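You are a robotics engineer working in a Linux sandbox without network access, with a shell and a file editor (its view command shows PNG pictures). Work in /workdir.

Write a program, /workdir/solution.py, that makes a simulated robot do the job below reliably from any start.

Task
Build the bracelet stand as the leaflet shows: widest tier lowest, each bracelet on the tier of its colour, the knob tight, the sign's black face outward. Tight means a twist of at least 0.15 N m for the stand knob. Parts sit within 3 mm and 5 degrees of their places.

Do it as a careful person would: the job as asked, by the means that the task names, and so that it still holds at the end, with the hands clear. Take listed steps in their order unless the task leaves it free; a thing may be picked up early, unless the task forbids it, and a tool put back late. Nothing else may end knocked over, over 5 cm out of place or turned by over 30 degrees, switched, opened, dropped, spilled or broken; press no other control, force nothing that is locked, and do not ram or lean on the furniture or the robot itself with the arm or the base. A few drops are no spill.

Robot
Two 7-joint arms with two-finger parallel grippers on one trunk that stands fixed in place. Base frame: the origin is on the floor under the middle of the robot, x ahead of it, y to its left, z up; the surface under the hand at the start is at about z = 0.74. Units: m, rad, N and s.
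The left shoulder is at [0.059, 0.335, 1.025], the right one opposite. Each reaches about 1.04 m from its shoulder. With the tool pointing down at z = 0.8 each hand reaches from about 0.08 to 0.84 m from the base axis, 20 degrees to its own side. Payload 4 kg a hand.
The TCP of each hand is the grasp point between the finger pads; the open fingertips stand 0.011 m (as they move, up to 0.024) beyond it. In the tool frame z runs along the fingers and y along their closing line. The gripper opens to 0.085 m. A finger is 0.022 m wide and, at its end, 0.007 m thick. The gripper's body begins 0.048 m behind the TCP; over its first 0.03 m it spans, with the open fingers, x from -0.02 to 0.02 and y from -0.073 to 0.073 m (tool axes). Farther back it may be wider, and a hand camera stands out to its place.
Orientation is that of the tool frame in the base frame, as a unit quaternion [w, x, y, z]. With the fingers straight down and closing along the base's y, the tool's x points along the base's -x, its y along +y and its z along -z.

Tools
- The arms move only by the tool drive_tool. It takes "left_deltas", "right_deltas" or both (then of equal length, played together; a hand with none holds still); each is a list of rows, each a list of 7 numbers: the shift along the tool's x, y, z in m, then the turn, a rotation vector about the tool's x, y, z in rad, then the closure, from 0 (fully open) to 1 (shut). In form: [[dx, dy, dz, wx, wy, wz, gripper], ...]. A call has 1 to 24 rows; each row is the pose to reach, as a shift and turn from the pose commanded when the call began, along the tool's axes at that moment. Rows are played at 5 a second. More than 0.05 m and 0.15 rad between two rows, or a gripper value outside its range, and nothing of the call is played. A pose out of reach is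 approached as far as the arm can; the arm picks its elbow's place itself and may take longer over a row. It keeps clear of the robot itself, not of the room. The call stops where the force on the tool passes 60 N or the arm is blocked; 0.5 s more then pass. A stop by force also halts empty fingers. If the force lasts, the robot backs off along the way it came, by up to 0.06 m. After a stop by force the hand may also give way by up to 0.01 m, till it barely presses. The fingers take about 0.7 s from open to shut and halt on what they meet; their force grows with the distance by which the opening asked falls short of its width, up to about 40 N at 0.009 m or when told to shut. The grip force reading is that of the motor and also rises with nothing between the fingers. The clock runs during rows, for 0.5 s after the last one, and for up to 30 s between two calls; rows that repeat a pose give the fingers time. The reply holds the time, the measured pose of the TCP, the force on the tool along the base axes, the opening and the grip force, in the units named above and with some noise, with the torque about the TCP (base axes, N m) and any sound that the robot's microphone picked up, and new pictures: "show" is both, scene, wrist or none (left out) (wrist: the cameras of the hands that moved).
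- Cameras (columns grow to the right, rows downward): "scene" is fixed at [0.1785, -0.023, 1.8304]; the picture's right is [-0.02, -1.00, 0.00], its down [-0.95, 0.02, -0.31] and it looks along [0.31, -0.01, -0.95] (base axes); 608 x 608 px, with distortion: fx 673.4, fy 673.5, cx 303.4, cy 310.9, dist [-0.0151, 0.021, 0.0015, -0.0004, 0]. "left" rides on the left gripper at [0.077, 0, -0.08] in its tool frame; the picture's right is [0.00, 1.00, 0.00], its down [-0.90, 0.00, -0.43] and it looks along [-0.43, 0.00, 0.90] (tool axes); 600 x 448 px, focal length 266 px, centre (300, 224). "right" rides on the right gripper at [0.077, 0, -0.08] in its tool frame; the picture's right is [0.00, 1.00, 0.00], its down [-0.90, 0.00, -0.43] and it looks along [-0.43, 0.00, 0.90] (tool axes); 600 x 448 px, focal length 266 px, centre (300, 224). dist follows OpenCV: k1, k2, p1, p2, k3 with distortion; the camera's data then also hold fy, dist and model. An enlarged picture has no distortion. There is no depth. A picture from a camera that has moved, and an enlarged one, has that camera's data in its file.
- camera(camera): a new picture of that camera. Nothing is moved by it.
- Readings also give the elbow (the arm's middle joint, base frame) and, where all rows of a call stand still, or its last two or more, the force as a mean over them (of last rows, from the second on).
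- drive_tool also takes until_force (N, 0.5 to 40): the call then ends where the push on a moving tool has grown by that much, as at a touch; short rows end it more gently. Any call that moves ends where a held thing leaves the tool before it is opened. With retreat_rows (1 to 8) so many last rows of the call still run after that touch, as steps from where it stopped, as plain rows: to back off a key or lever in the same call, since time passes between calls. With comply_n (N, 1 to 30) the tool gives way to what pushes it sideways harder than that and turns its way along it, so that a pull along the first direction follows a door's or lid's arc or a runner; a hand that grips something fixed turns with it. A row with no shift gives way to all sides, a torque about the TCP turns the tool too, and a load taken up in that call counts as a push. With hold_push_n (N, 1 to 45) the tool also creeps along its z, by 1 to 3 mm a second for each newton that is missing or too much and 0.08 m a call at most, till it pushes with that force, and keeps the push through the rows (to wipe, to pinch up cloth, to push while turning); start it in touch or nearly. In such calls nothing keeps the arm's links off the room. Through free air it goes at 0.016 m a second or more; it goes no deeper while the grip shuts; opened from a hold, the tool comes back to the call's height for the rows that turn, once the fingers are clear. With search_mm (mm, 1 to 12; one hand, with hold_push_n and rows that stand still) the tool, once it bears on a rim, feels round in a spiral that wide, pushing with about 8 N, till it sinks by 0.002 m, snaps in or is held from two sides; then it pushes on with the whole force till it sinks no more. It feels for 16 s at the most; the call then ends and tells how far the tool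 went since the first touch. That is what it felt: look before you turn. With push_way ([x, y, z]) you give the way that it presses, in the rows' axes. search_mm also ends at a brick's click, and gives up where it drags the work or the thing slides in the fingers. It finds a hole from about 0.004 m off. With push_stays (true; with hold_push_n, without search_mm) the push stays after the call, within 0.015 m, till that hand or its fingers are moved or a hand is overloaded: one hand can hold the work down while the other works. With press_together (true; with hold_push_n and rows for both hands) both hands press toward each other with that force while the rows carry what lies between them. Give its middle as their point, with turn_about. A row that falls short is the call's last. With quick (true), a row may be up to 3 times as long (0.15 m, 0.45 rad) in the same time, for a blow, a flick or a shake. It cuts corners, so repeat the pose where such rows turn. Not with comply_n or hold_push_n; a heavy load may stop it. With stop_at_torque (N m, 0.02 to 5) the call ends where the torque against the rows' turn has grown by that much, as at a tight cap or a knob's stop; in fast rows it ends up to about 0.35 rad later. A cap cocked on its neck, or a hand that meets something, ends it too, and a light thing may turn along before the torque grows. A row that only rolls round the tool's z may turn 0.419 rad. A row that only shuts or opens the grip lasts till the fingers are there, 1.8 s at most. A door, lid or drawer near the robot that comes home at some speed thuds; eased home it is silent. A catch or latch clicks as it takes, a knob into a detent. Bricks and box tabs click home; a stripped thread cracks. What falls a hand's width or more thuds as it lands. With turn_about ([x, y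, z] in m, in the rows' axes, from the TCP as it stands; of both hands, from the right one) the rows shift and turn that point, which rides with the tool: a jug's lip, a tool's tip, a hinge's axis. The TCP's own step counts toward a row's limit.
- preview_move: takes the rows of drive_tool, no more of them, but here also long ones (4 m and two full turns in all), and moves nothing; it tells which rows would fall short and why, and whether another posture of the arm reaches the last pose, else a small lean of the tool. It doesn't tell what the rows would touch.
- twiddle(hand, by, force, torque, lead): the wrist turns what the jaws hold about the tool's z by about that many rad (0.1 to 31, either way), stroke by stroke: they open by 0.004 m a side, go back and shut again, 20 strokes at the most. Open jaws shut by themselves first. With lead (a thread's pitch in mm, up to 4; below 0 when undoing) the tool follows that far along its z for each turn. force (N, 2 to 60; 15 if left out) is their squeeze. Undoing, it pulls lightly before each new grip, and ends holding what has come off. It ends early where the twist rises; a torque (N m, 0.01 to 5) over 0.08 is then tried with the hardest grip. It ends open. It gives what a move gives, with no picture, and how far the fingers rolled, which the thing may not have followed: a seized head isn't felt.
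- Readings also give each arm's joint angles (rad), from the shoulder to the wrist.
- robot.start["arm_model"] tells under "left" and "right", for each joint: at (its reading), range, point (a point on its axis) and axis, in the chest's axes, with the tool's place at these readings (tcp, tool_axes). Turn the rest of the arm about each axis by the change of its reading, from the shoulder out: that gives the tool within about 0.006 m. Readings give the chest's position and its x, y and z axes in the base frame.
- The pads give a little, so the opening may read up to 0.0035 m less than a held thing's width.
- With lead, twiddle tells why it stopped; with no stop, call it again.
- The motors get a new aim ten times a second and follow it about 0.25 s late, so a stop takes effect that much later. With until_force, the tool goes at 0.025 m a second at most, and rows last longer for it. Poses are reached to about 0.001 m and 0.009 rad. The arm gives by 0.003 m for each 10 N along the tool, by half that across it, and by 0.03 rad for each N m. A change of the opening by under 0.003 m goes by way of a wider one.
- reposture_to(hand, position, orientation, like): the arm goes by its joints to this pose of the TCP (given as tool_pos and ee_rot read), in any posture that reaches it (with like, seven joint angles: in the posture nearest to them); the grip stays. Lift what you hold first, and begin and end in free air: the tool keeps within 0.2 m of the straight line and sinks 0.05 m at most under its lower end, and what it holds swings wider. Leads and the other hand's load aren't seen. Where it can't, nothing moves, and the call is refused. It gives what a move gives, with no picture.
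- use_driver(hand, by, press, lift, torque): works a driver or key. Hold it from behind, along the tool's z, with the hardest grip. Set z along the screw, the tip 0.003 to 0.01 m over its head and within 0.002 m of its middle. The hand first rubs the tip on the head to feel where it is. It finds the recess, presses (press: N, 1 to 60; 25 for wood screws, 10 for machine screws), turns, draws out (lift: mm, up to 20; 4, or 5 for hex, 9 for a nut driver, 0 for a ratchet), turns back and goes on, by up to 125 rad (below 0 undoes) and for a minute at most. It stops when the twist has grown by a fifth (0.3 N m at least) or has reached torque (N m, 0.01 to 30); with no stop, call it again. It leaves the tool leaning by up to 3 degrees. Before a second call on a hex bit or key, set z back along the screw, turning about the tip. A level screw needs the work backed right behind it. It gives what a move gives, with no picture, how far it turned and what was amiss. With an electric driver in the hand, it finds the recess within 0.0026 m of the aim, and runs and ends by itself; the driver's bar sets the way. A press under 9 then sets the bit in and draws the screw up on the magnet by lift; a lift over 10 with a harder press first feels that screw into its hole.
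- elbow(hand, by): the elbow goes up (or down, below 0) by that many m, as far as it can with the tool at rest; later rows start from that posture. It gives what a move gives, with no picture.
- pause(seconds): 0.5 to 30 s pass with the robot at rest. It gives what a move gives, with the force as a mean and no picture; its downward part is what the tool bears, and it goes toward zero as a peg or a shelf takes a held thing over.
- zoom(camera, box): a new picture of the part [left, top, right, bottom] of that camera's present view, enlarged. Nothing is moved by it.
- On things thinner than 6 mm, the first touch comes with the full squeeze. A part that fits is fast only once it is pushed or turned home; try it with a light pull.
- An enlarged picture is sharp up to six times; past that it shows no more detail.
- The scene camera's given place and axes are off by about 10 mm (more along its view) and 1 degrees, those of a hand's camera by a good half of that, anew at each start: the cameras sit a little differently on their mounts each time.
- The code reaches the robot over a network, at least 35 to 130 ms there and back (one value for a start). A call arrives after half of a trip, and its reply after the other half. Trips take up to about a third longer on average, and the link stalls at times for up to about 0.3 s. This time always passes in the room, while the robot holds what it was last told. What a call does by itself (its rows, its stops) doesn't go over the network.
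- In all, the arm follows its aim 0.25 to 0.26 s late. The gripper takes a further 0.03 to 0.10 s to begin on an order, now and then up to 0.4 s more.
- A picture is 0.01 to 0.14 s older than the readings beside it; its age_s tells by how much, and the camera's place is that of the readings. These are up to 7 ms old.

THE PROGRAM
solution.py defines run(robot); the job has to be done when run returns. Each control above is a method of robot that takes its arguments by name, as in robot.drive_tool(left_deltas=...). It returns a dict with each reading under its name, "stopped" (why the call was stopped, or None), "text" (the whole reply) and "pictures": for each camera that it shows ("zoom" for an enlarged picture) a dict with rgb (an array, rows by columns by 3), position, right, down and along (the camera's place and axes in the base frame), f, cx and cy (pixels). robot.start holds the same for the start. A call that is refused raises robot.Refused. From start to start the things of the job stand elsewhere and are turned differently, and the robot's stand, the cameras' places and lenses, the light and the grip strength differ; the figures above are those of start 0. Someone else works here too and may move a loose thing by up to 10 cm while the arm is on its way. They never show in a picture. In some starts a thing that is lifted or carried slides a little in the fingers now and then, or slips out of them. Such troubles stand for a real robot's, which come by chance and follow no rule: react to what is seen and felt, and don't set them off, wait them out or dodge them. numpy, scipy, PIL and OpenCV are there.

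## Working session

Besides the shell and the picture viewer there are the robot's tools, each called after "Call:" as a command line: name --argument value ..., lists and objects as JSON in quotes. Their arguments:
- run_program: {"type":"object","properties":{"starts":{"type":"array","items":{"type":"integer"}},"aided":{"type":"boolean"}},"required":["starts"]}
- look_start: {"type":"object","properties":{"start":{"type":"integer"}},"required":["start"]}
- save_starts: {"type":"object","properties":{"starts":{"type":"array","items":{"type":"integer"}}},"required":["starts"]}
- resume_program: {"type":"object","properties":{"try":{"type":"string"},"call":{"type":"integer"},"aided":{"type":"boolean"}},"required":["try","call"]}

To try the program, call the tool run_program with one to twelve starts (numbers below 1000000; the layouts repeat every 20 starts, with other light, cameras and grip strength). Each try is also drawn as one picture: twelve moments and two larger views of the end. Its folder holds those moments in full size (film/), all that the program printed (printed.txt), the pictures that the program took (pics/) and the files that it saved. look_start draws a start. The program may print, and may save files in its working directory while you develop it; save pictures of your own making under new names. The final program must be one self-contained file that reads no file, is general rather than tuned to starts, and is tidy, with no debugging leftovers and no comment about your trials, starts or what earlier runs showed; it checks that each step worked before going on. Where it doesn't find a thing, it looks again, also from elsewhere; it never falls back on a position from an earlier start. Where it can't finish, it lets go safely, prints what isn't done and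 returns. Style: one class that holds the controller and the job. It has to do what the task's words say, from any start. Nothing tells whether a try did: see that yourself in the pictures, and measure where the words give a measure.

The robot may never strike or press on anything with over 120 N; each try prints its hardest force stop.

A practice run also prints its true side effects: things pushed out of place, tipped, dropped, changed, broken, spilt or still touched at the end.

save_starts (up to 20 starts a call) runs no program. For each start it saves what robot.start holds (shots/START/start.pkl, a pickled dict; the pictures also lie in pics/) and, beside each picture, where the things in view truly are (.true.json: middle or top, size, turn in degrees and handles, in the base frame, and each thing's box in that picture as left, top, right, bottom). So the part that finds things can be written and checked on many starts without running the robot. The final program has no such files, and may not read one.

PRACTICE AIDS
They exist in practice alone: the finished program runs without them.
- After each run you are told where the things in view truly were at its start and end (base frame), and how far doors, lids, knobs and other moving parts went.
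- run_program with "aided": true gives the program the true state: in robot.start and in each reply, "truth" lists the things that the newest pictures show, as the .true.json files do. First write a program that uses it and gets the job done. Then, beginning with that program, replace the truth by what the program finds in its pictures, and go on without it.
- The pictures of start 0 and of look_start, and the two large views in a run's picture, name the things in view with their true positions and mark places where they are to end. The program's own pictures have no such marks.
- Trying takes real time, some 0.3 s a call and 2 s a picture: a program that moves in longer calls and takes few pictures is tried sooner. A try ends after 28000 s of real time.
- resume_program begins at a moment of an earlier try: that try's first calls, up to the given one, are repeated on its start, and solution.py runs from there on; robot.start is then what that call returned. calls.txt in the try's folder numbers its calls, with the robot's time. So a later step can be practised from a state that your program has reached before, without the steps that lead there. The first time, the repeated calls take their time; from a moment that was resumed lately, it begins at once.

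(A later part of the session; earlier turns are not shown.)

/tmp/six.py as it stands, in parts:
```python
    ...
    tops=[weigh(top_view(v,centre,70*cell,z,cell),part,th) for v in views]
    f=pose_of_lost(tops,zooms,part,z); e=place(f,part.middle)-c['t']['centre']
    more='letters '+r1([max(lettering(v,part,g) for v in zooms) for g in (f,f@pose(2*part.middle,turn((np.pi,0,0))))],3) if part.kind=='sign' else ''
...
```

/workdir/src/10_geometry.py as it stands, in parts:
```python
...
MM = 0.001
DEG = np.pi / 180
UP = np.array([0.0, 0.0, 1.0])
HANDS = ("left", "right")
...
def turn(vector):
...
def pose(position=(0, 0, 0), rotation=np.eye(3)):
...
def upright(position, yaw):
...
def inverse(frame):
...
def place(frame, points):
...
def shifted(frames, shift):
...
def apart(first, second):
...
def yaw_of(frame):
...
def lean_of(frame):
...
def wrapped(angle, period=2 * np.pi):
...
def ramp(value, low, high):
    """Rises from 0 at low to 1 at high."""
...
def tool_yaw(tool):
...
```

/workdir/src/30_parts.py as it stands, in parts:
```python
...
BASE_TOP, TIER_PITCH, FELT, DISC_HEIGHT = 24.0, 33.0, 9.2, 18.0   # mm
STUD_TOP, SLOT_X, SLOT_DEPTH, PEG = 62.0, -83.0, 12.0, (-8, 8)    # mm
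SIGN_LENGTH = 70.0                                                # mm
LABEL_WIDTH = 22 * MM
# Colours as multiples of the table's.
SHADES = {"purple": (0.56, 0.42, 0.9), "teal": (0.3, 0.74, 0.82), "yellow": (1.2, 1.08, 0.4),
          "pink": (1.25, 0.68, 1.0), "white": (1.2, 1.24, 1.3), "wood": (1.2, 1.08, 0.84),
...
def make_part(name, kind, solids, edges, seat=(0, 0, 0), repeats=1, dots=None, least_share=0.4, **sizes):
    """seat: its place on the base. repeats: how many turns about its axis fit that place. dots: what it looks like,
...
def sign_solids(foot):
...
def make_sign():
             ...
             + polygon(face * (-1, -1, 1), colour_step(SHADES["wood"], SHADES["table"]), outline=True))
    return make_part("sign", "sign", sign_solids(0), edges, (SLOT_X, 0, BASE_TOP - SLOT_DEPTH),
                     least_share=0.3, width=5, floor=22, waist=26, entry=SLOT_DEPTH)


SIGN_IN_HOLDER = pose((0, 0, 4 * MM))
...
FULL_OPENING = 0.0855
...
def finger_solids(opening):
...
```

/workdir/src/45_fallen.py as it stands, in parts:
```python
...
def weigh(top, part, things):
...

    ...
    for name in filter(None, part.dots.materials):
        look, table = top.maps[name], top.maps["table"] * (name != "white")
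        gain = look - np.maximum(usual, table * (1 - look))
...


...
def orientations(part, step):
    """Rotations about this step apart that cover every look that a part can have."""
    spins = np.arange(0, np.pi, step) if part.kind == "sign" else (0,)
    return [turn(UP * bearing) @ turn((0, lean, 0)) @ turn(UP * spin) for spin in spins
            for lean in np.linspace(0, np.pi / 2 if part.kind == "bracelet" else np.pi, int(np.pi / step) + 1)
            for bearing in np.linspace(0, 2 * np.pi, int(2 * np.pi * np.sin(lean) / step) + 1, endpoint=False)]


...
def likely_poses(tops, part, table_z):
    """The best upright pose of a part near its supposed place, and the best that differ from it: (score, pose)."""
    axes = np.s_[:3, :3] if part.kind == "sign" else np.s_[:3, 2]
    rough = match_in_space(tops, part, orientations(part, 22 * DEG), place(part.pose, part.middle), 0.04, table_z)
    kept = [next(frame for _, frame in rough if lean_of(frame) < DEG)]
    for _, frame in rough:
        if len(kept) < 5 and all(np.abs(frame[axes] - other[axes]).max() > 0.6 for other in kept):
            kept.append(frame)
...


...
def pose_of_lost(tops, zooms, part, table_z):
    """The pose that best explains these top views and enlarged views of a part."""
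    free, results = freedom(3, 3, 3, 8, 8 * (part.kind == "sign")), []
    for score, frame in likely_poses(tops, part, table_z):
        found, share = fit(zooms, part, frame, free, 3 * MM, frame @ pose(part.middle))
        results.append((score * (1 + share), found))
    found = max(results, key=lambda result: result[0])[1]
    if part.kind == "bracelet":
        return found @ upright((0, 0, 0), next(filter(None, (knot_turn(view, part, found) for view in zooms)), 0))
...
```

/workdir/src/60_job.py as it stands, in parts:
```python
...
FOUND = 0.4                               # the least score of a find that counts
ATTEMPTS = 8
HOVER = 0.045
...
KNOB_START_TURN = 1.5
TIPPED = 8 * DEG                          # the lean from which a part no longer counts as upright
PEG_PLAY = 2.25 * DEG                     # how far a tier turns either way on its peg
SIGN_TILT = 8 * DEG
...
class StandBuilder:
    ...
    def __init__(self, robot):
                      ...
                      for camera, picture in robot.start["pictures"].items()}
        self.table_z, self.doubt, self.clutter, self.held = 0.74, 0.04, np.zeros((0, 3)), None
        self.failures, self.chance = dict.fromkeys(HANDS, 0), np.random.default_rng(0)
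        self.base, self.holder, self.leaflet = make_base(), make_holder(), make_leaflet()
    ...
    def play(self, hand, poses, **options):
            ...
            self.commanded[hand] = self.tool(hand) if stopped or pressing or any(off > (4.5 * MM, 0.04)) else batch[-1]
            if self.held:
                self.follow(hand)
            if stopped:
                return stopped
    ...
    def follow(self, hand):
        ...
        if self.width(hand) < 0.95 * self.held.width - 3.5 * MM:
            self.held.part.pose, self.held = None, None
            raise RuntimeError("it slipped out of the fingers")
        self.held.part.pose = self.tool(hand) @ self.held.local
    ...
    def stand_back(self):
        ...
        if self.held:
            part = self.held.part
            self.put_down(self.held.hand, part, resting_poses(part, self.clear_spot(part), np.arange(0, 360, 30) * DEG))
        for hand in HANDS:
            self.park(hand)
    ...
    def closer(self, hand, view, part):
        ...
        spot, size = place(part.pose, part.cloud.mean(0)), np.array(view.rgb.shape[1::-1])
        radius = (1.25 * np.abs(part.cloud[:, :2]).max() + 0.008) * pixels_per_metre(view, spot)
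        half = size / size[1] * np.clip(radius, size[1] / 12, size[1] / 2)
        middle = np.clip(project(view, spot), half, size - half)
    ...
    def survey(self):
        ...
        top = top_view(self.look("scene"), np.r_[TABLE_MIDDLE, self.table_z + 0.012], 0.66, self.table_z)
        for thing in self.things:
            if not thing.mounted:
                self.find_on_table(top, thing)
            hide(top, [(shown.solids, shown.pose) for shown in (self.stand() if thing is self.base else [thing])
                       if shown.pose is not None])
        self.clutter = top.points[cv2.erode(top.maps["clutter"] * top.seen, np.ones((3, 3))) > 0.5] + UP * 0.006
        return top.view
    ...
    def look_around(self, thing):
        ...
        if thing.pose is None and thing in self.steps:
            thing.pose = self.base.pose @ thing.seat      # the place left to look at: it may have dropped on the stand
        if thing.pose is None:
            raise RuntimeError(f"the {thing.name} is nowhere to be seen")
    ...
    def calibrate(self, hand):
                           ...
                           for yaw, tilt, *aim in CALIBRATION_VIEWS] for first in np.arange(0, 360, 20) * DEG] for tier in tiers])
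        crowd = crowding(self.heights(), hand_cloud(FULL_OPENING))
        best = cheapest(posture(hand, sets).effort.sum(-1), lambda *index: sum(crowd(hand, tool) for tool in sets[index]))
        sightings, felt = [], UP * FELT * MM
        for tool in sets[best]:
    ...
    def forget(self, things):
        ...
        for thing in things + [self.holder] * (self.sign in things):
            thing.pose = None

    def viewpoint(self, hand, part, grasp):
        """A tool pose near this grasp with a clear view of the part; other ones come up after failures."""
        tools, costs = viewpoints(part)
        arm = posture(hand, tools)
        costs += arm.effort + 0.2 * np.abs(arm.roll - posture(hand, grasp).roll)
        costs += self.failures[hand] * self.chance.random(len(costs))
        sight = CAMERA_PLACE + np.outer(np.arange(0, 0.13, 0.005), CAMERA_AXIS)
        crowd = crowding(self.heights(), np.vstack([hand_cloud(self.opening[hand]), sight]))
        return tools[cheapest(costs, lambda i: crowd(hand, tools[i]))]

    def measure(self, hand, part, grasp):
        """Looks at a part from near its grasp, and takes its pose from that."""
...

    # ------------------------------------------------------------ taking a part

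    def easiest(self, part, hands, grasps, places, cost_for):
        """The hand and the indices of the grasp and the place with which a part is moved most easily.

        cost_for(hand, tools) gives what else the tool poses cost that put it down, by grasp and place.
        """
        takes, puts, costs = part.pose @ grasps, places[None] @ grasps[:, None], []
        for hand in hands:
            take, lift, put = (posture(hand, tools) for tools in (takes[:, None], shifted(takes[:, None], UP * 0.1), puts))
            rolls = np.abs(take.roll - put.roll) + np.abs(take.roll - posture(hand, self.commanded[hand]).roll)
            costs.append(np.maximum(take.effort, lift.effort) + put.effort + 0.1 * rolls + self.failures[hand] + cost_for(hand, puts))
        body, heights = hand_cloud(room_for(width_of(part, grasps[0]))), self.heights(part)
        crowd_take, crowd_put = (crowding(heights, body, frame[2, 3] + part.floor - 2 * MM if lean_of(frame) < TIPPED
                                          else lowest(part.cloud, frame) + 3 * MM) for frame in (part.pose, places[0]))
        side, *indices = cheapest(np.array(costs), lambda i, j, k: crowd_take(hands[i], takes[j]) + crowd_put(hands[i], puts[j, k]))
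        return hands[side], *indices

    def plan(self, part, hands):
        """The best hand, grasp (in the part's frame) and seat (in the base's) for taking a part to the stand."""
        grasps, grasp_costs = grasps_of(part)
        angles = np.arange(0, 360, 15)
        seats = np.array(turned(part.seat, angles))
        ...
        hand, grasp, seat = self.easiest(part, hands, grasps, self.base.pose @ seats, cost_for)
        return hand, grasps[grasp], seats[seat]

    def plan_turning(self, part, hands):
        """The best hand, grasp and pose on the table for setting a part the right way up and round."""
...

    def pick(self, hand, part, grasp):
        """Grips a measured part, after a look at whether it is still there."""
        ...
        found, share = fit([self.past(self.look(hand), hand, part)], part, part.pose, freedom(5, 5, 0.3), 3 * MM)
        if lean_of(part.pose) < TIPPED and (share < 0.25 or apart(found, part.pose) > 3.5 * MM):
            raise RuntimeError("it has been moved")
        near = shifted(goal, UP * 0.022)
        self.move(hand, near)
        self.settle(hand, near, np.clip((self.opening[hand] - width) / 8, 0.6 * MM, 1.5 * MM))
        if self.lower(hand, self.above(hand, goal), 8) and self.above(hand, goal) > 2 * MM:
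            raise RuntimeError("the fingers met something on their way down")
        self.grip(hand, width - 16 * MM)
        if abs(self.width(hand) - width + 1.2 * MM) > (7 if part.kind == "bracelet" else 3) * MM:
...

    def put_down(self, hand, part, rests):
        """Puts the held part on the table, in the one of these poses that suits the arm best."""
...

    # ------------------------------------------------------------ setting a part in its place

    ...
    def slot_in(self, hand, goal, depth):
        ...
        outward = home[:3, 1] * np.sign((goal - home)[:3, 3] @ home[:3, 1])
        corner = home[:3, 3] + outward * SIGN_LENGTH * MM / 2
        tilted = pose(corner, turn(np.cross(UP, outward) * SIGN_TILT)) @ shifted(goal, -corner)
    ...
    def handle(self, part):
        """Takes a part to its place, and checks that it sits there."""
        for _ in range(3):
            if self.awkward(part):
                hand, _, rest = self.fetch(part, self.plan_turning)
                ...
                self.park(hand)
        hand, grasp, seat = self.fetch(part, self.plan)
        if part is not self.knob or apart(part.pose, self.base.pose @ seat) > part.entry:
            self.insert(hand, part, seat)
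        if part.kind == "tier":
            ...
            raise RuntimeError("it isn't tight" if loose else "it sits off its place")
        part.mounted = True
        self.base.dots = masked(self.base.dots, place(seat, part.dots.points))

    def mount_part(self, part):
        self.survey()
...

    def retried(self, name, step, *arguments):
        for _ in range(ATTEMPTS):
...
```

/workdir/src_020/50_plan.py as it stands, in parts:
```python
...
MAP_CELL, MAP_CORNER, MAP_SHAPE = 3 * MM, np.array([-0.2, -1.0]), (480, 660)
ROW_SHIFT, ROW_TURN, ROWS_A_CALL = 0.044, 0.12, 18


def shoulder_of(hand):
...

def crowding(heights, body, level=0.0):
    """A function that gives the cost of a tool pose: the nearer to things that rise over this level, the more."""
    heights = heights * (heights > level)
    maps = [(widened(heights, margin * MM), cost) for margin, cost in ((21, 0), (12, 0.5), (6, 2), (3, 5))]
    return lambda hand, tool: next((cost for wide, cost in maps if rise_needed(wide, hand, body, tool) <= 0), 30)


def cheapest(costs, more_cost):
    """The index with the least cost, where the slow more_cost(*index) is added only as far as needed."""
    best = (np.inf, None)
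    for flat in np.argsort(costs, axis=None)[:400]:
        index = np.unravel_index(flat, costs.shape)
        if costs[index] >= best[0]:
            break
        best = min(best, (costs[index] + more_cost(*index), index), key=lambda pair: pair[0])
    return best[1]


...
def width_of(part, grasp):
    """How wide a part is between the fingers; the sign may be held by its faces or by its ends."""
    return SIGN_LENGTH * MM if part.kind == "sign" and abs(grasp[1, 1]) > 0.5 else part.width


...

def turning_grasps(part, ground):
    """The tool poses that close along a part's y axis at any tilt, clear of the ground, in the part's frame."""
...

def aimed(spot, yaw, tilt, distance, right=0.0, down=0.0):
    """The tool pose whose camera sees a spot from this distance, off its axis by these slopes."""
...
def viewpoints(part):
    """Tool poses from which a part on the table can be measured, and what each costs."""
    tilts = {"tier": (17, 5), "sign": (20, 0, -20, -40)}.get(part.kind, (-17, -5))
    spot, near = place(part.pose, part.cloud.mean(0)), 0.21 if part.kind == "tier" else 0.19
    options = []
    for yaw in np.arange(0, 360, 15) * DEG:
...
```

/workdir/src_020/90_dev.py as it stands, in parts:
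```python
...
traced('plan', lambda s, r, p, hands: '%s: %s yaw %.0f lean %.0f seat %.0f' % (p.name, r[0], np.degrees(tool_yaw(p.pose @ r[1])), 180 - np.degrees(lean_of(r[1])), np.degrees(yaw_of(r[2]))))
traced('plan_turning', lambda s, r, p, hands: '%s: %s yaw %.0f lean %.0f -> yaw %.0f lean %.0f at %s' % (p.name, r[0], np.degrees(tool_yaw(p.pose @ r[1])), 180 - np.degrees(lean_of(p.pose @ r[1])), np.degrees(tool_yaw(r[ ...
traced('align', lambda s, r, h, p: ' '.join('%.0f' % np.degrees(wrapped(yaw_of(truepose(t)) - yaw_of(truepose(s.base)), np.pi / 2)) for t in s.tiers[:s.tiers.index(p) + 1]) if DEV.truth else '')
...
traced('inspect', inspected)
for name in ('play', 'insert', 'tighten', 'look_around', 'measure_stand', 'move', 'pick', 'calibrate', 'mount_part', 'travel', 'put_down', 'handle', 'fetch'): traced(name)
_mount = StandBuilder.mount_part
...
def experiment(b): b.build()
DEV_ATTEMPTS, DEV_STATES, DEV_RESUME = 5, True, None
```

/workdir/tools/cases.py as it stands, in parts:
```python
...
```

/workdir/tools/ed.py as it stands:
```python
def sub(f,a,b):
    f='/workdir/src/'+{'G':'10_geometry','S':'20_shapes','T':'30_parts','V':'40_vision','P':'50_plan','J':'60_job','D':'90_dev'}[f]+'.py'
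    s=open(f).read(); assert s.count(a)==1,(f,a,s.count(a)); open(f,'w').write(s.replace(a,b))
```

```bash
cd /workdir && python3 - <<'E'
exec(open('/workdir/tools/ed.py').read().replace("'P':'50_plan'","'F':'45_fallen','P':'50_plan'"))
open('/workdir/tools/ed.py','w').write(open('/workdir/tools/ed.py').read().replace("'P':'50_plan'","'F':'45_fallen','P':'50_plan'")) if False else None
sub('F','''top.maps["table"] * (name != "white")''','''top.maps["table"] * {"white": 0, "black": 0.4}.get(name, 1)''')
sub('F','''    """Rotations about this step apart that cover every look that a part can have."""
    spins = np.arange(0, np.pi, step) if part.kind == "sign" else (0,)
    return [turn(UP * bearing) @ turn((0, lean, 0)) @ turn(UP * spin) for spin in spins
            for lean in np.linspace(0, np.pi / 2 if part.kind == "bracelet" else np.pi, int(np.pi / step) + 1)
''','''    """Rotations about this step apart for the looks that a part can have; only the small parts tumble right over."""
    spins = np.arange(0, np.pi, step) if part.kind == "sign" else (0,)
    return [turn(UP * bearing) @ turn((0, lean, 0)) @ turn(UP * spin) for spin in spins
            for lean in np.linspace(0, np.pi if part.kind in SMALL_PARTS else np.pi / 2, int(np.pi / step) + 1)
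''')
sub('F','''    """The best upright pose of a part near its supposed place, and the best that differ from it: (score, pose)."""
    axes = np.s_[:3, :3] if part.kind == "sign" else np.s_[:3, 2]
    rough = match_in_space(tops, part, orientations(part, 22 * DEG), place(part.pose, part.middle), 0.04, table_z)
    kept = [next(frame for _, frame in rough if lean_of(frame) < DEG)]
    for _, frame in rough:
        if len(kept) < 5 and''','''    """The best upright pose of a part near its supposed place, and the best four that differ clearly: (score, pose)."""
    axes, kept = np.s_[:3, :3] if part.kind == "sign" else np.s_[:3, 2], []
    rough = match_in_space(tops, part, orientations(part, 22 * DEG), place(part.pose, part.middle), 0.04, table_z)
    frame = next(frame for _, frame in rough if lean_of(frame) < DEG)
    yield match_in_space(tops, part, [frame[:3, :3]], place(frame, part.middle), 5 * MM, table_z)[0]
    for _, frame in rough:
        if len(kept) < 4 and''')
sub('F','''    found = max(results, key=lambda result: result[0])[1]
''','''    score, found = max(results, key=lambda result: result[0])
    if score <= 0:
        raise RuntimeError("it can't be made out")
''')
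sub('T','''LABEL_WIDTH = 22 * MM
''','''LABEL_WIDTH = 22 * MM
SMALL_PARTS = ("knob", "sign")
''')
sub('T','''    return make_part("sign", "sign", sign_solids(0), edges, (SLOT_X, 0, BASE_TOP - SLOT_DEPTH),
''','''    dots = coloured_dots([box((-2.5, 0), (-35, 35), (0, 52), "black"), box((0, 2.5), (-35, 35), (0, 52), "wood")])
    return make_part("sign", "sign", sign_solids(0), edges, (SLOT_X, 0, BASE_TOP - SLOT_DEPTH), 1, dots,
''')
E
sed -i "s/'P':'50_plan'/'F':'45_fallen','P':'50_plan'/" tools/ed.py
sed -i 's/^    f=pose_of_lost(tops,zooms,part,z); e=/    try: f=pose_of_lost(tops,zooms,part,z)\n    except RuntimeError as x: print(title(c),x); continue\n    e=/' /tmp/six.py
(python3 /tmp/six.py sign /tmp/a.png > /tmp/o1.txt 2>&1 &) ; timeout 560 python3 /tmp/six.py knob,disc /tmp/b.png > /tmp/o2.txt 2>&1; cat /tmp/o2.txt; cat /tmp/o1.txt
```

```text
200 knob t180            s 0.80 [-3 3 0]       err [-0 0 0] lean 179  11s
200 top disc t20         s 0.75 [0 -2 -13]     err [1 -0 -0] lean 20  9s
201 knob t0              s 0.73 [-1 4 0]       err [-1 1 -0] lean 2  10s
201 top disc t0          s 0.16 [-21 21 -42]   err [-11 2 -3] lean 10  7s
202 knob t180            s 0.70 [2 0 0]        err [1 0 0] lean 179  10s
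202 top disc t10         s 0.25 [25 -7 -7]     err [20 0 -2] lean 21  8s
203 knob t0              s 0.69 [-1 5 0]       err [-0 -0 1] lean 1  9s
203 top disc t0          s 0.00 [-3 -26 -0]    err [0 0 0] lean 0  9s
205 knob t154            s 0.77 [0 2 -2]       err [-0 -0 1] lean 152  11s
205 top disc t30         s 0.77 [8 -1 -18]     err [-0 0 0] lean 29  7s
207 knob t0              s 0.71 [0 6 1]        err [-0 0 0] lean 1  10s
207 top disc t7          s 0.69 [8 -6 -29]     err [-0 -0 -0] lean 7  8s
208 knob t0              s 0.66 [0 0 0]        err [-0 -0 1] lean 2  10s
208 top disc t0          s 0.08 [-13 -11 -24]  err [0 0 -0] lean 0  8s
209 knob t84             s 0.79 [-3 2 -2]      err [-0 1 1] lean 81  10s
209 top disc t22         s 0.72 [1 5 -14]      err [2 5 -8] lean 7  8s
210 knob t0              s 0.67 [2 2 0]        err [-1 -0 0] lean 1  9s
210 top disc t35         s 0.68 [-1 4 -12]     err [-0 -0 -0] lean 35  10s
211 knob t0              s 0.70 [0 4 0]        err [0 0 1] lean 1  13s
211 top disc t14         s 0.72 [-1 1 -9]      err [0 -0 0] lean 14  10s
213 knob t0              s 0.65 [8 8 -24]      err [-0 0 0] lean 1  10s
214 knob t0              s 0.70 [2 4 0]        err [0 -0 0] lean 1  9s
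214 top disc t34         s 0.60 [-8 3 -21]     err [-4 4 -6] lean 22  10s
200 sign t102            s 0.47 [-5 -5 18]     err [1 -0 -1] lean 102 letters [0.662 0.016] 38s
201 sign t58             s 0.57 [0 1 10]       err [-0 -1 -1] lean 58 letters [0.000 0.000] 42s
202 sign t90             s 0.38 [8 7 -9]       err [-0 0 0] lean 90 letters [0.642 0.015] 39s
203 sign t91             s 0.47 [-5 -3 15]     err [-0 0 -1] lean 92 letters [0.683 0.015] 38s
205 sign t90             s 0.63 [1 1 24]       err [-0 -0 1] lean 87 letters [0.000 0.000] 46s
```

```bash
cd /workdir && python3 - <<'E'
exec(open('/workdir/tools/ed.py').read())
sub('F','''    free, results = freedom(3, 3, 3, 8, 8 * (part.kind == "sign")), []''','''    free, results = freedom(6, 6, 6, 10, 10 * (part.kind == "sign")), []''')
sub('F','''fit(zooms, part, frame, free, 3 * MM, frame''','''fit(zooms, part, frame, free, 0.2 * part.radius, frame''')
sub('F','''score * (1 + share)''','''score * (0.5 + share)''')
E
timeout 560 python3 /tmp/six.py knob,disc,bracelet /tmp/b.png > /tmp/o2.txt 2>&1; sort -k2,2 /tmp/o2.txt; tail -7 /tmp/o1.txt
```

```text
200 knob t180            s 0.80 [-3 3 0]       err [-0 0 0] lean 179  16s
201 knob t0              s 0.73 [-1 4 0]       err [-1 1 -0] lean 2  15s
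202 knob t180            s 0.70 [2 0 0]        err [1 0 0] lean 179  10s
203 knob t0              s 0.69 [-1 5 0]       err [-0 -0 1] lean 1  10s
205 knob t154            s 0.77 [0 2 -2]       err [-0 -0 1] lean 152  11s
207 knob t0              s 0.71 [0 6 1]        err [-0 0 0] lean 1  11s
208 knob t0              s 0.66 [0 0 0]        err [-0 -0 1] lean 2  9s
209 knob t84             s 0.79 [-3 2 -2]      err [0 1 1] lean 82  10s
210 knob t0              s 0.67 [2 2 0]        err [-1 -0 0] lean 1  9s
211 knob t0              s 0.70 [0 4 0]        err [0 0 1] lean 2  11s
213 knob t0              s 0.65 [8 8 -24]      err [-0 0 0] lean 1  10s
214 knob t0              s 0.70 [2 4 0]        err [0 -0 0] lean 1  9s
200 pink bracelet t44    s 0.33 [5 -1 -9]      err [2 1 1] lean 38  14s
210 pink bracelet t32    s 0.29 [3 5 -14]      err [-2 -2 1] lean 30  10s
214 pink bracelet t15    s 0.32 [3 -1 -7]      err [-0 -2 0] lean 17  10s
201 purple bracelet t0   s 0.20 [-2 5 0]       err [1 -2 -1] lean 1  11s
202 purple bracelet t13  s 0.19 [2 6 -6]       err [-0 -2 -1] lean 13  11s
208 teal bracelet t42    s 0.35 [4 0 -20]      err [-0 1 0] lean 43  11s
209 teal bracelet t15    s 0.22 [5 -10 -16]    err [-2 1 -1] lean 15  10s
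200 top disc t20         s 0.75 [0 -2 -13]     err [1 -0 -0] lean 20  10s
201 top disc t0          s 0.16 [-21 21 -42]   err [-12 4 -13] lean 5  7s
202 top disc t10         s 0.25 [25 -7 -7]     err [18 1 -0] lean 20  10s
203 top disc t0          s 0.00 [-3 -26 -0]    err [0 0 0] lean 0  9s
205 top disc t30         s 0.77 [8 -1 -18]     err [-0 0 0] lean 29  7s
207 top disc t7          s 0.69 [8 -6 -29]     err [-0 -0 -0] lean 7  8s
208 top disc t0          s 0.08 [-13 -11 -24]  err [0 0 -0] lean 0  8s
209 top disc t22         s 0.72 [1 5 -14]      err [0 0 -0] lean 22  7s
210 top disc t35         s 0.68 [-1 4 -12]     err [-0 -0 -0] lean 35  11s
211 top disc t14         s 0.72 [-1 1 -9]      err [0 -0 0] lean 14  8s
214 top disc t34         s 0.60 [-8 3 -21]     err [-1 1 -3] lean 27  9s
203 white bracelet t37   s 0.27 [-2 4 -7]      err [-2 -1 0] lean 36  10s
213 white bracelet t0    s 0.28 [-12 -4 0]     err [2 -0 -2] lean 0  9s
205 yellow bracelet t21  s 0.21 [-6 -2 6]      err [3 -0 0] lean 21  8s
207 sign t75             s 0.55 [6 1 17]       err [0 1 -1] lean 75 letters [0.000 0.000] 57s
208 sign t0              s 0.32 [5 -1 -0]      err [-0 0 -0] lean 1 letters [0.784 0.016] 47s
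209 sign t90             s 0.34 [9 -3 -9]      err [0 -0 -0] lean 90 letters [0.671 0.015] 42s
210 sign t72             s 0.43 [7 -9 16]      err [-0 -1 0] lean 72 letters [0.000 0.000] 40s
211 sign t180            s 0.26 [4 -4 0]       err [-0 -0 -0] lean 179 letters [0.135 0.021] 35s
213 sign t0              s 0.38 [4 1 -1]       err [-0 -0 0] lean 0 letters [0.618 0.016] 39s
214 sign t0              s 0.36 [6 -3 -0]      err [0 -0 -0] lean 0 letters [0.638 0.016] 47s
```

```bash
cd /workdir && python3 - <<'E'
exec(open('/workdir/tools/ed.py').read())
# ---- plan
sub('P','''def crowding(heights, body, level=0.0):
    """A function that gives the cost of a tool pose: the nearer to things that rise over this level, the more."""
    heights = heights * (heights > level)
    maps = [(widened(heights, margin * MM), cost) for margin, cost in ((21, 0), (12, 0.5), (6, 2), (3, 5))]
    return lambda hand, tool: next((cost for wide, cost in maps if rise_needed(wide, hand, body, tool) <= 0), 30)
''','''def crowding(heights, level=0.0):
    """A function that gives the cost of a tool pose: the nearer to things that rise over this level, the more."""
    maps = [(widened(heights * (heights > level), margin * MM), cost) for margin, cost in ((21, 0), (12, 0.5), (6, 2), (3, 5))]

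    def cost_of(hand, body, tool):
        for wide, cost in maps:
            rise = rise_needed(wide, hand, body, tool)
            if rise <= 0:
                return cost
        return 15 + rise / MM

    return cost_of
''')
sub('P','''    best = (np.inf, None)
    for flat in np.argsort(costs, axis=None)[:400]:
        index = np.unravel_index(flat, costs.shape)
        if costs[index] >= best[0]:
            break
        best = min(best, (costs[index] + more_cost(*index), index), key=lambda pair: pair[0])
    return best[1]
''','''    least, best = HOPELESS, None
    for flat in np.argsort(costs, axis=None):
        index = np.unravel_index(flat, costs.shape)
        if costs[index] >= least:
            break
        cost = costs[index] + more_cost(*index)
        if cost < least:
            least, best = cost, index
    if best is None:
        raise RuntimeError("no hand can get at it")
    return best
''')
sub('P','''ROWS_A_CALL = 0.044, 0.12, 18
''','''ROWS_A_CALL = 0.044, 0.12, 18
HOPELESS = 70                             # the cost from which a pose isn't tried
''')
sub('P','''    """How wide a part is between the fingers; the sign may be held by its faces or by its ends."""
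    return SIGN_LENGTH * MM if part.kind == "sign" and abs(grasp[1, 1]) > 0.5 else part.width
''','''    """How wide a part is between the fingers; the sign may be held along any of its axes."""
    return SIGN_SIZE[np.argmax(np.abs(grasp[:3, 1]))] * MM if part.kind == "sign" else part.width
''')
s=open('/workdir/src/50_plan.py').read(); a=s.index('def turning_grasps'); b=s.index('def aimed')
sub('P',s[a:b],'''def ground_of(part, frame):
    """How low the fingertips may go on a part in this pose."""
    return frame[2, 3] + part.floor if lean_of(frame) < TIPPED else lowest(part.cloud, frame) + MM


def turning_grasps(part):
    """The tool poses, in a part's frame, that close about level on it as it lies."""
    grasps = [] if part.kind in SMALL_PARTS else list(grasps_of(part)[0])
    closings = {"sign": [*np.eye(3), *-np.eye(3)], "knob": [turn(UP * yaw * DEG)[0] for yaw in range(0, 360, 15)]}
    for closing in closings.get(part.kind, []):
        across = part.pose[:3, :3] @ closing
        down = unit(across * across[2] - UP + 1e-6)
        for tilt in np.arange(-60, 61, 5 if part.kind == "sign" else 10) * DEG:
            rotation = turn(across * tilt) @ np.c_[np.cross(across, down), across, down]
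            width = width_of(part, inverse(part.pose) @ pose(rotation=rotation))
            tool = grasp_at(place(part.pose, UP * part.waist), rotation, width)
            lift = max(ground_of(part, part.pose) - lowest(finger_cloud(width), tool), 0)
            grasps.append(inverse(part.pose) @ shifted(tool, UP * lift))
    slopes = np.abs((part.pose @ grasps)[:, 2, 1])
    return np.array(grasps)[slopes < slopes.min() + 0.15]


def resting_poses(part, spot, yaws):
    """The poses at a spot in which a part can be left: upright or, if it is small, on its side."""
    sides = [turn((0, np.pi / 2, 0)) @ turn(UP * spin * DEG) for spin in (0, 90, 180, 270) if part.kind in SMALL_PARTS]
    rests = [pose(spot, turn(UP * yaw) @ rotation) for rotation in (np.eye(3), *sides) for yaw in yaws]
    return np.array([shifted(rest, UP * max(spot[2] - lowest(part.cloud, rest), 0)) for rest in rests])


def awkwardness(tools, width, table_z):
    """What it costs that the tool leans in these poses, and that the palm or the fingers come too near the table."""
    palm, fingers = (lowest(points, tools) - table_z for points in (PALM_CLOUD, finger_cloud(width)))
    return 3 * (1 + tools[..., 2, 2]) + 2 * np.maximum(0.02 - palm, 0) / MM + 5 * np.maximum(-fingers, 0) / MM


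''')
sub('P','''    tilts = {"tier": (17, 5), "sign": (20, 0, -20, -40)}.get(part.kind, (-17, -5))
    spot, near = place(part.pose, part.cloud.mean(0)), 0.21 if part.kind == "tier" else 0.19
''','''    tilts = (15, 3, -10) if part.lost else {"tier": (17, 5), "sign": (20, 0, -20, -40)}.get(part.kind, (-17, -5))
    spot, near = place(part.pose, part.cloud.mean(0)), 0.23 if part.lost else 0.21 if part.kind == "tier" else 0.19
''')
sub('P','''"""Tool poses from which a part on the table can be measured''','''"""Tool poses from which a part can be measured''')
sub('P','''HOPELESS = 70 ''','''TIPPED = 8 * DEG                          # the lean from which a part no longer counts as upright
HOPELESS = 70 ''')
sub('T','''SIGN_LENGTH = 70.0                                                # mm''','''SIGN_SIZE = (5.0, 70.0, 52.0)                                     # mm''')
# ---- job
sub('J','''TIPPED = 8 * DEG                          # the lean from which a part no longer counts as upright
''','')
sub('J','ATTEMPTS = 8','ATTEMPTS = 10')
sub('J','SIGN_LENGTH * MM / 2','SIGN_SIZE[1] * MM / 2')
sub('J','''        self.table_z, self.doubt, self.clutter, self.held = 0.74, 0.04, np.zeros((0, 3)), None
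''','''        self.table_z, self.doubt, self.clutter = 0.74, 0.04, np.zeros((0, 3))
        self.held = self.earlier_view = None
''')
sub('J','''            self.held.part.pose, self.held = None, None
''','''            self.held.part.lost, self.held = True, None
''')
sub('J','''            part = self.held.part
            self.put_down(self.held.hand, part, resting_poses(part, self.clear_spot(part), np.arange(0, 360, 30) * DEG))
''','''            self.put_down(self.held.hand, self.held.part)
''')
sub('J','''        radius = (1.25 * np.abs(part.cloud[:, :2]).max() + 0.008) * pixels_per_metre(view, spot)
''','''        radius = (1.25 * part.radius + (0.025 if part.lost else 0.008)) * pixels_per_metre(view, spot)
''')
sub('J','''        for thing in self.things:
            if not thing.mounted:
                self.find_on_table(top, thing)
            hide(top, [(shown.solids, shown.pose) for shown in (self.stand() if thing is self.base else [thing])
                       if shown.pose is not None])
''','''        for thing in self.things:
            if not thing.mounted and not thing.lost:
                self.find_on_table(top, thing)
            hide(top, [(shown.solids, shown.pose) for shown in (self.stand() if thing is self.base else [thing])
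                       if shown.pose is not None])
''')
sub('J','''            thing.pose = self.base.pose @ thing.seat      # the place left to look at: it may have dropped on the stand
''','''            thing.pose, thing.lost = self.base.pose @ thing.seat, True
''')
sub('J','''        crowd = crowding(self.heights(), hand_cloud(FULL_OPENING))
        best = cheapest(posture(hand, sets).effort.sum(-1), lambda *index: sum(crowd(hand, tool) for tool in sets[index]))
''','''        crowd, body = crowding(self.heights()), hand_cloud(FULL_OPENING)
        best = cheapest(posture(hand, sets).effort.sum(-1), lambda *index: sum(crowd(hand, body, tool) for tool in sets[index]))
''')
sub('J','''            thing.pose = None

    def viewpoint(self, hand, part, grasp):
        """A tool pose near this grasp with a clear view of the part; other ones come up after failures."""
''','''            thing.pose, thing.lost = None, False

    def viewpoint(self, hand, part, grasp, taken=()):
        """A tool pose near this grasp with a clear view of the part, unlike those taken; it varies after setbacks."""
''')
sub('J','''        costs += self.failures[hand] * self.chance.random(len(costs))
        sight = CAMERA_PLACE + np.outer(np.arange(0, 0.13, 0.005), CAMERA_AXIS)
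        crowd = crowding(self.heights(), np.vstack([hand_cloud(self.opening[hand]), sight]))
        return tools[cheapest(costs, lambda i: crowd(hand, tools[i]))]
''','''        costs += self.failures[hand] * self.chance.random(len(costs))
        costs += sum(4 * ramp(tools[:, :3, :3] @ CAMERA_AXIS @ view.camera[:3, 2], 0.55, 1) for view in taken)
        sight = CAMERA_PLACE + np.outer(np.arange(0, 0.19 if part.lost else 0.13, 0.005), CAMERA_AXIS)
        crowd, body = crowding(self.heights(*[part] * part.lost)), np.vstack([hand_cloud(self.opening[hand]), sight])
        return tools[cheapest(costs, lambda i: crowd(hand, body, tools[i]))]
''')
sub('J','''    # ------------------------------------------------------------ taking a part
''','''    # ------------------------------------------------------------ recovering a lost part

    def weighed(self, view, part, reach, cell=CELL):
        """A top view round a lost part, with the evidence for its materials."""
        view = changed(view, covers=[*view.covers, (self.leaflet.solids, self.leaflet.pose)])
        others = [thing for thing in self.things if thing.pose is not None and thing not in (part, self.leaflet)]
        return weigh(top_view(view, place(part.pose, part.middle), reach, self.table_z, cell), part, others)

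    def look_round(self, part):
        """Views of a lost part from three sides, and enlarged ones."""
        hand = min(HANDS, key=lambda hand: self.failures[hand] // 3 - SIDE[hand] * part.pose[1, 3] / 0.2)
        views, zooms = [], []
        for _ in range(3):
            self.travel(hand, self.viewpoint(hand, part, self.commanded[hand], views))
            views.append(changed(self.look(hand), covers=[(finger_solids(self.width(hand)), self.tool(hand))]))
            zooms.append(self.closer(hand, views[-1], part))
        self.park(hand)
        return views, zooms

    def examine(self, part, scene):
        """Finds where and how a lost part lies: by the scene camera's view, or else near where it was last."""
        self.clutter = self.clutter[:0]
        heights = np.maximum(self.heights(part, self.leaflet), self.table_z)
        part.pose = shifted(part.pose, UP * (self.table_z + 0.012 - place(part.pose, part.middle)[2]))
        score, spot = whereabouts(self.weighed(scene, part, 0.4), part, heights, self.earlier_view)
        if score < 0.15:
            finds = [whereabouts(self.weighed(view, part, 0.18), part, heights) for view in self.look_round(part)[0]]
            spot = max(finds, key=lambda find: find[0])[1]
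        part.pose = pose(spot + part.middle - part.pose[:3, :3] @ part.middle, part.pose[:3, :3])
        views, zooms = self.look_round(part)
        cell = 0.7 * MM if part is self.knob else CELL
        part.pose = pose_of_lost([self.weighed(view, part, 70 * cell, cell) for view in views], zooms, part, self.table_z)
        if self.standing(part):
            part.pose, part.lost = self.levelled(part), False

    def levelled(self, part):
        """A part's pose if it stood upright where it is: on the table or, the sign, in its holder."""
        spot = np.r_[place(part.pose, part.middle)[:2], self.table_z]
        level = upright(spot, yaw_of(part.pose))
        return level @ SIGN_IN_HOLDER if part is self.sign and apart(level, self.holder.pose) < 0.01 else level

    def standing(self, part):
        return np.linalg.norm(place(part.pose - self.levelled(part), part.cloud), axis=1).max() < 6 * MM

    def threaded(self, part):
        return part is self.knob and apart(part.pose, self.base.pose @ part.seat) < part.entry

    def askew(self, part, frame):
        """How far the sign in this pose faces away from the front of the stand; other parts may face any way."""
        return abs(wrapped(yaw_of(frame) - yaw_of(self.base.pose))) * (part is self.sign)

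    def ready(self, part):
        """Whether one grasp can take a part from where it is to its place."""
        return self.threaded(part) or (self.standing(part) and self.askew(part, part.pose) < 65 * DEG)

    # ------------------------------------------------------------ taking a part
''')
s=open('/workdir/src/60_job.py').read(); a=s.index('    def easiest'); b=s.index('    def plan(self')
sub('J',s[a:b],'''    def easiest(self, part, hands, grasps, places, cost_for):
        """The hand, the grasp and the index of the place with which a part is moved most easily.

        cost_for(hand, tools) gives what else the tool poses cost that put it down, by grasp and place.
        """
        takes, puts, costs = part.pose @ grasps, places[None] @ grasps[:, None], []
        for hand in hands:
            take, lift, put = (posture(hand, tools) for tools in (takes[:, None], shifted(takes[:, None], UP * 0.1), puts))
            rolls = np.abs(take.roll - put.roll) + np.abs(take.roll - posture(hand, self.commanded[hand]).roll)
            costs.append(np.maximum(take.effort, lift.effort) + put.effort + 0.1 * rolls + cost_for(hand, puts)
                         + self.failures[hand] * (0.5 + self.chance.random((len(grasps), 1))))
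        bodies = [hand_cloud(room_for(width_of(part, grasp))) for grasp in grasps]
        at_take, at_put = (crowding(self.heights(part), ground_of(part, frame) + lift)
                           for frame, lift in ((part.pose, 2 * MM), (places[0], -2 * MM)))
        take_cost = lru_cache(None)(lambda i, j: at_take(hands[i], bodies[j], takes[j]))
        i, j, k = cheapest(np.array(costs), lambda i, j, k: take_cost(i, j) + (
            at_put(hands[i], bodies[j], puts[j, k]) if take_cost(i, j) < HOPELESS else 0))
        return hands[i], grasps[j], k

''')
sub('J','''        return hand, grasps[grasp], seats[seat]
''','''        return hand, grasp, seats[seat]
''')
s=open('/workdir/src/60_job.py').read(); a=s.index('    def plan_turning'); b=s.index('    def pick(self')
sub('J',s[a:b],'''    def rests(self, part):
        """The poses in which a part can be left at a spot with room all round, and what each costs."""
        room = cv2.distanceTransform(np.uint8(self.heights(part) == 0), cv2.DIST_L2, 5) * MAP_CELL
        spots = np.mgrid[0.3:0.62:0.01, -0.4:0.32:0.01, self.table_z:self.table_z + 1].reshape(3, -1).T
        merit = np.minimum(room[map_cells(spots)], 0.15) - 0.15 * np.linalg.norm(spots - part.pose[:3, 3], axis=1)
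        rests = resting_poses(part, spots[np.argmax(merit)], yaw_of(self.base.pose) + np.arange(0, 360, 30) * DEG)
        return rests, np.array([15 if lean_of(rest) > TIPPED else 2 * self.askew(part, rest) for rest in rests])

    def plan_turning(self, part, hands):
        """The best hand and grasp for setting a part on the table the right way up and round, or nearer to that."""
        grasps, (rests, rest_costs) = turning_grasps(part), self.rests(part)
        costs = np.array([awkwardness(np.array([part.pose, *rests]) @ grasp, width_of(part, grasp), self.table_z)
                          for grasp in grasps])
        return self.easiest(part, hands, grasps, rests, lambda *_: costs[:, :1] + costs[:, 1:] + rest_costs)

    def fetch(self, part, planner):
        """Grips a part, measuring it first if it stands on the table; gives what the planner found best."""
        hand, grasp, target = planner(part, HANDS)
        if self.standing(part):
            self.measure(hand, part, part.pose @ grasp)
            _, grasp, target = planner(part, [hand])
        self.pick(hand, part, grasp)
        return hand, grasp, target

''')
sub('J','''        if lean_of(part.pose) < TIPPED and (share < 0.25 or apart(found, part.pose) > 3.5 * MM):
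            raise RuntimeError("it has been moved")
        near = shifted(goal, UP * 0.022)
        self.move(hand, near)
        self.settle(hand, near, np.clip((self.opening[hand] - width) / 8, 0.6 * MM, 1.5 * MM))
        if self.lower(hand, self.above(hand, goal), 8) and self.above(hand, goal) > 2 * MM:
            raise RuntimeError("the fingers met something on their way down")
''','''        if not part.lost and (share < 0.25 or apart(found, part.pose) > 3.5 * MM):
            raise RuntimeError("it has been moved")
        near = shifted(goal, UP * 0.022)
        touched = self.creep(hand, near, 8, 5 * MM)
        if not touched:
            self.settle(hand, near, np.clip((self.opening[hand] - width) / 8, 0.6 * MM, 1.5 * MM))
            touched = self.lower(hand, self.above(hand, goal), 8)
        if touched and self.above(hand, goal) > 3 * MM:
            raise RuntimeError("the fingers met something on their way down")
''')
s=open('/workdir/src/60_job.py').read(); a=s.index('    def put_down'); b=s.index('    # ------------------------------------------------------------ setting')
sub('J',s[a:b],'''    def put_down(self, hand, part):
        """Puts the held part on the table, upright if the hand can do that."""
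        (rests, costs), grasp = self.rests(part), inverse(self.held.local)
        goals, width = rests @ grasp, width_of(part, grasp)
        crowd, body = crowding(self.heights(part)), hand_cloud(room_for(width))
        costs += posture(hand, goals).effort + awkwardness(goals, width, self.table_z)
        goal = goals[cheapest(costs, lambda i: crowd(hand, body, goals[i]))]
        self.lower(hand, -0.025, 20)
        self.travel(hand, shifted(goal, UP * 0.025))
        self.lower(hand, 0.035, 4, 2.5 * MM)
        part.pose = part.pose if part.lost else self.levelled(part)
        self.let_go(hand, part)

''')
s=open('/workdir/src/60_job.py').read(); a=s.index('        for _ in range(3):\n            if self.awkward'); b=s.index('        hand, grasp, seat = self.fetch(part, self.plan)')
sub('J',s[a:b],'')
sub('J','''        if part is not self.knob or apart(part.pose, self.base.pose @ seat) > part.entry:
''','''        if not self.threaded(part):
''')
sub('J','''        part.mounted = True
''','''        part.mounted, part.lost = True, False
''')
s=open('/workdir/src/60_job.py').read(); a=s.index('    def mount_part'); b=s.index('    def retried')
sub('J',s[a:b],'''    def locate(self, part):
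        """Looks the table over, and makes sure of where a part is."""
        scene = self.survey()
        for thing in (self.leaflet, self.base, self.holder, part):
            if thing.pose is None:
                self.look_around(thing)
        if part.lost:
            self.examine(part, scene)
        else:
            self.earlier_view = scene

    def stage(self, part):
        """Finds a part and, if need be, sets it on the table so that it is ready to be taken to the stand."""
        for _ in range(5):
            self.locate(part)
            if self.ready(part):
                return
            self.fetch(part, self.plan_turning)
            self.stand_back()
        raise RuntimeError("it won't stand the right way")

    def mount_part(self, part):
        """One attempt at a part. After a second setback it counts as lost; after every fourth it is sought afresh."""
        try:
            self.stage(part)
            self.handle(part)
        except RuntimeError:
            part.setbacks += 1
            for hand in HANDS:
                self.failures[hand] += not self.parked(hand)
            if not self.held and part.setbacks % 4 == 0:
                self.forget([part])
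            elif not self.held and part.pose is not None:
                part.lost |= part.setbacks > 1
            raise
        self.failures = dict.fromkeys(HANDS, 0)

''')
sub('J','''        if self.held:
            self.put_down(self.held.hand, self.held.part)
''','''        if self.held:
            self.put_down(self.held.hand, self.held.part)
''')
sub('D','''traced('plan_turning', lambda s, r, p, hands: '%s: %s yaw %.0f lean %.0f -> yaw %.0f lean %.0f at %s' % (p.name, r[0], np.degrees(tool_yaw(p.pose @ r[1])), 180 - np.degrees(lean_of(p.pose @ r[1])), np.degrees(tool_yaw(r[2] @ r[1])), 180 - np.degrees(lean_of(r[2] @ r[1])), r1(r[2][:3, 3] * 1e3, 0)))''',
'''traced('plan_turning', lambda s, r, p, hands: '%s: %s yaw %.0f lean %.0f width %.0f -> rest %d' % (p.name, r[0], np.degrees(tool_yaw(p.pose @ r[1])), 180 - np.degrees(lean_of(p.pose @ r[1])), width_of(p, r[1]) * 1e3, r[2]))
def examined(s, r, p, v):
    t = DEV.truth.get(TN(p))
    return '%s lost %s at %s lean %.0f' % (p.name, p.lost, r1(place(p.pose, p.middle) * 1e3, 0), np.degrees(lean_of(p.pose))) + (' TRUE err %s tilt %s' % (r1((place(p.pose, p.middle) - t['centre']) * 1e3), t['tilt']) if t else '')
traced('examine', examined)
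traced('put_down', lambda s, r, h, p: '%s at %s lean %.0f tool lean %.0f' % (p.name, r1(place(p.pose, p.middle) * 1e3, 0), np.degrees(lean_of(p.pose)), 180 - np.degrees(lean_of(s.tool(h)))))
_where = whereabouts
def whereabouts(*a):
    r = _where(*a); say('   whereabouts %.2f %s' % (r[0], r1(r[1] * 1e3, 0))); return r''')
sub('D',"'travel', 'put_down', 'handle', 'fetch')","'travel', 'stage', 'handle', 'fetch')")
sub('D','DEV_ATTEMPTS, DEV_STATES, DEV_RESUME = 5,','DEV_ATTEMPTS, DEV_STATES, DEV_RESUME = 7,')
E
tools/build.sh
```

```text
1798 lines
```

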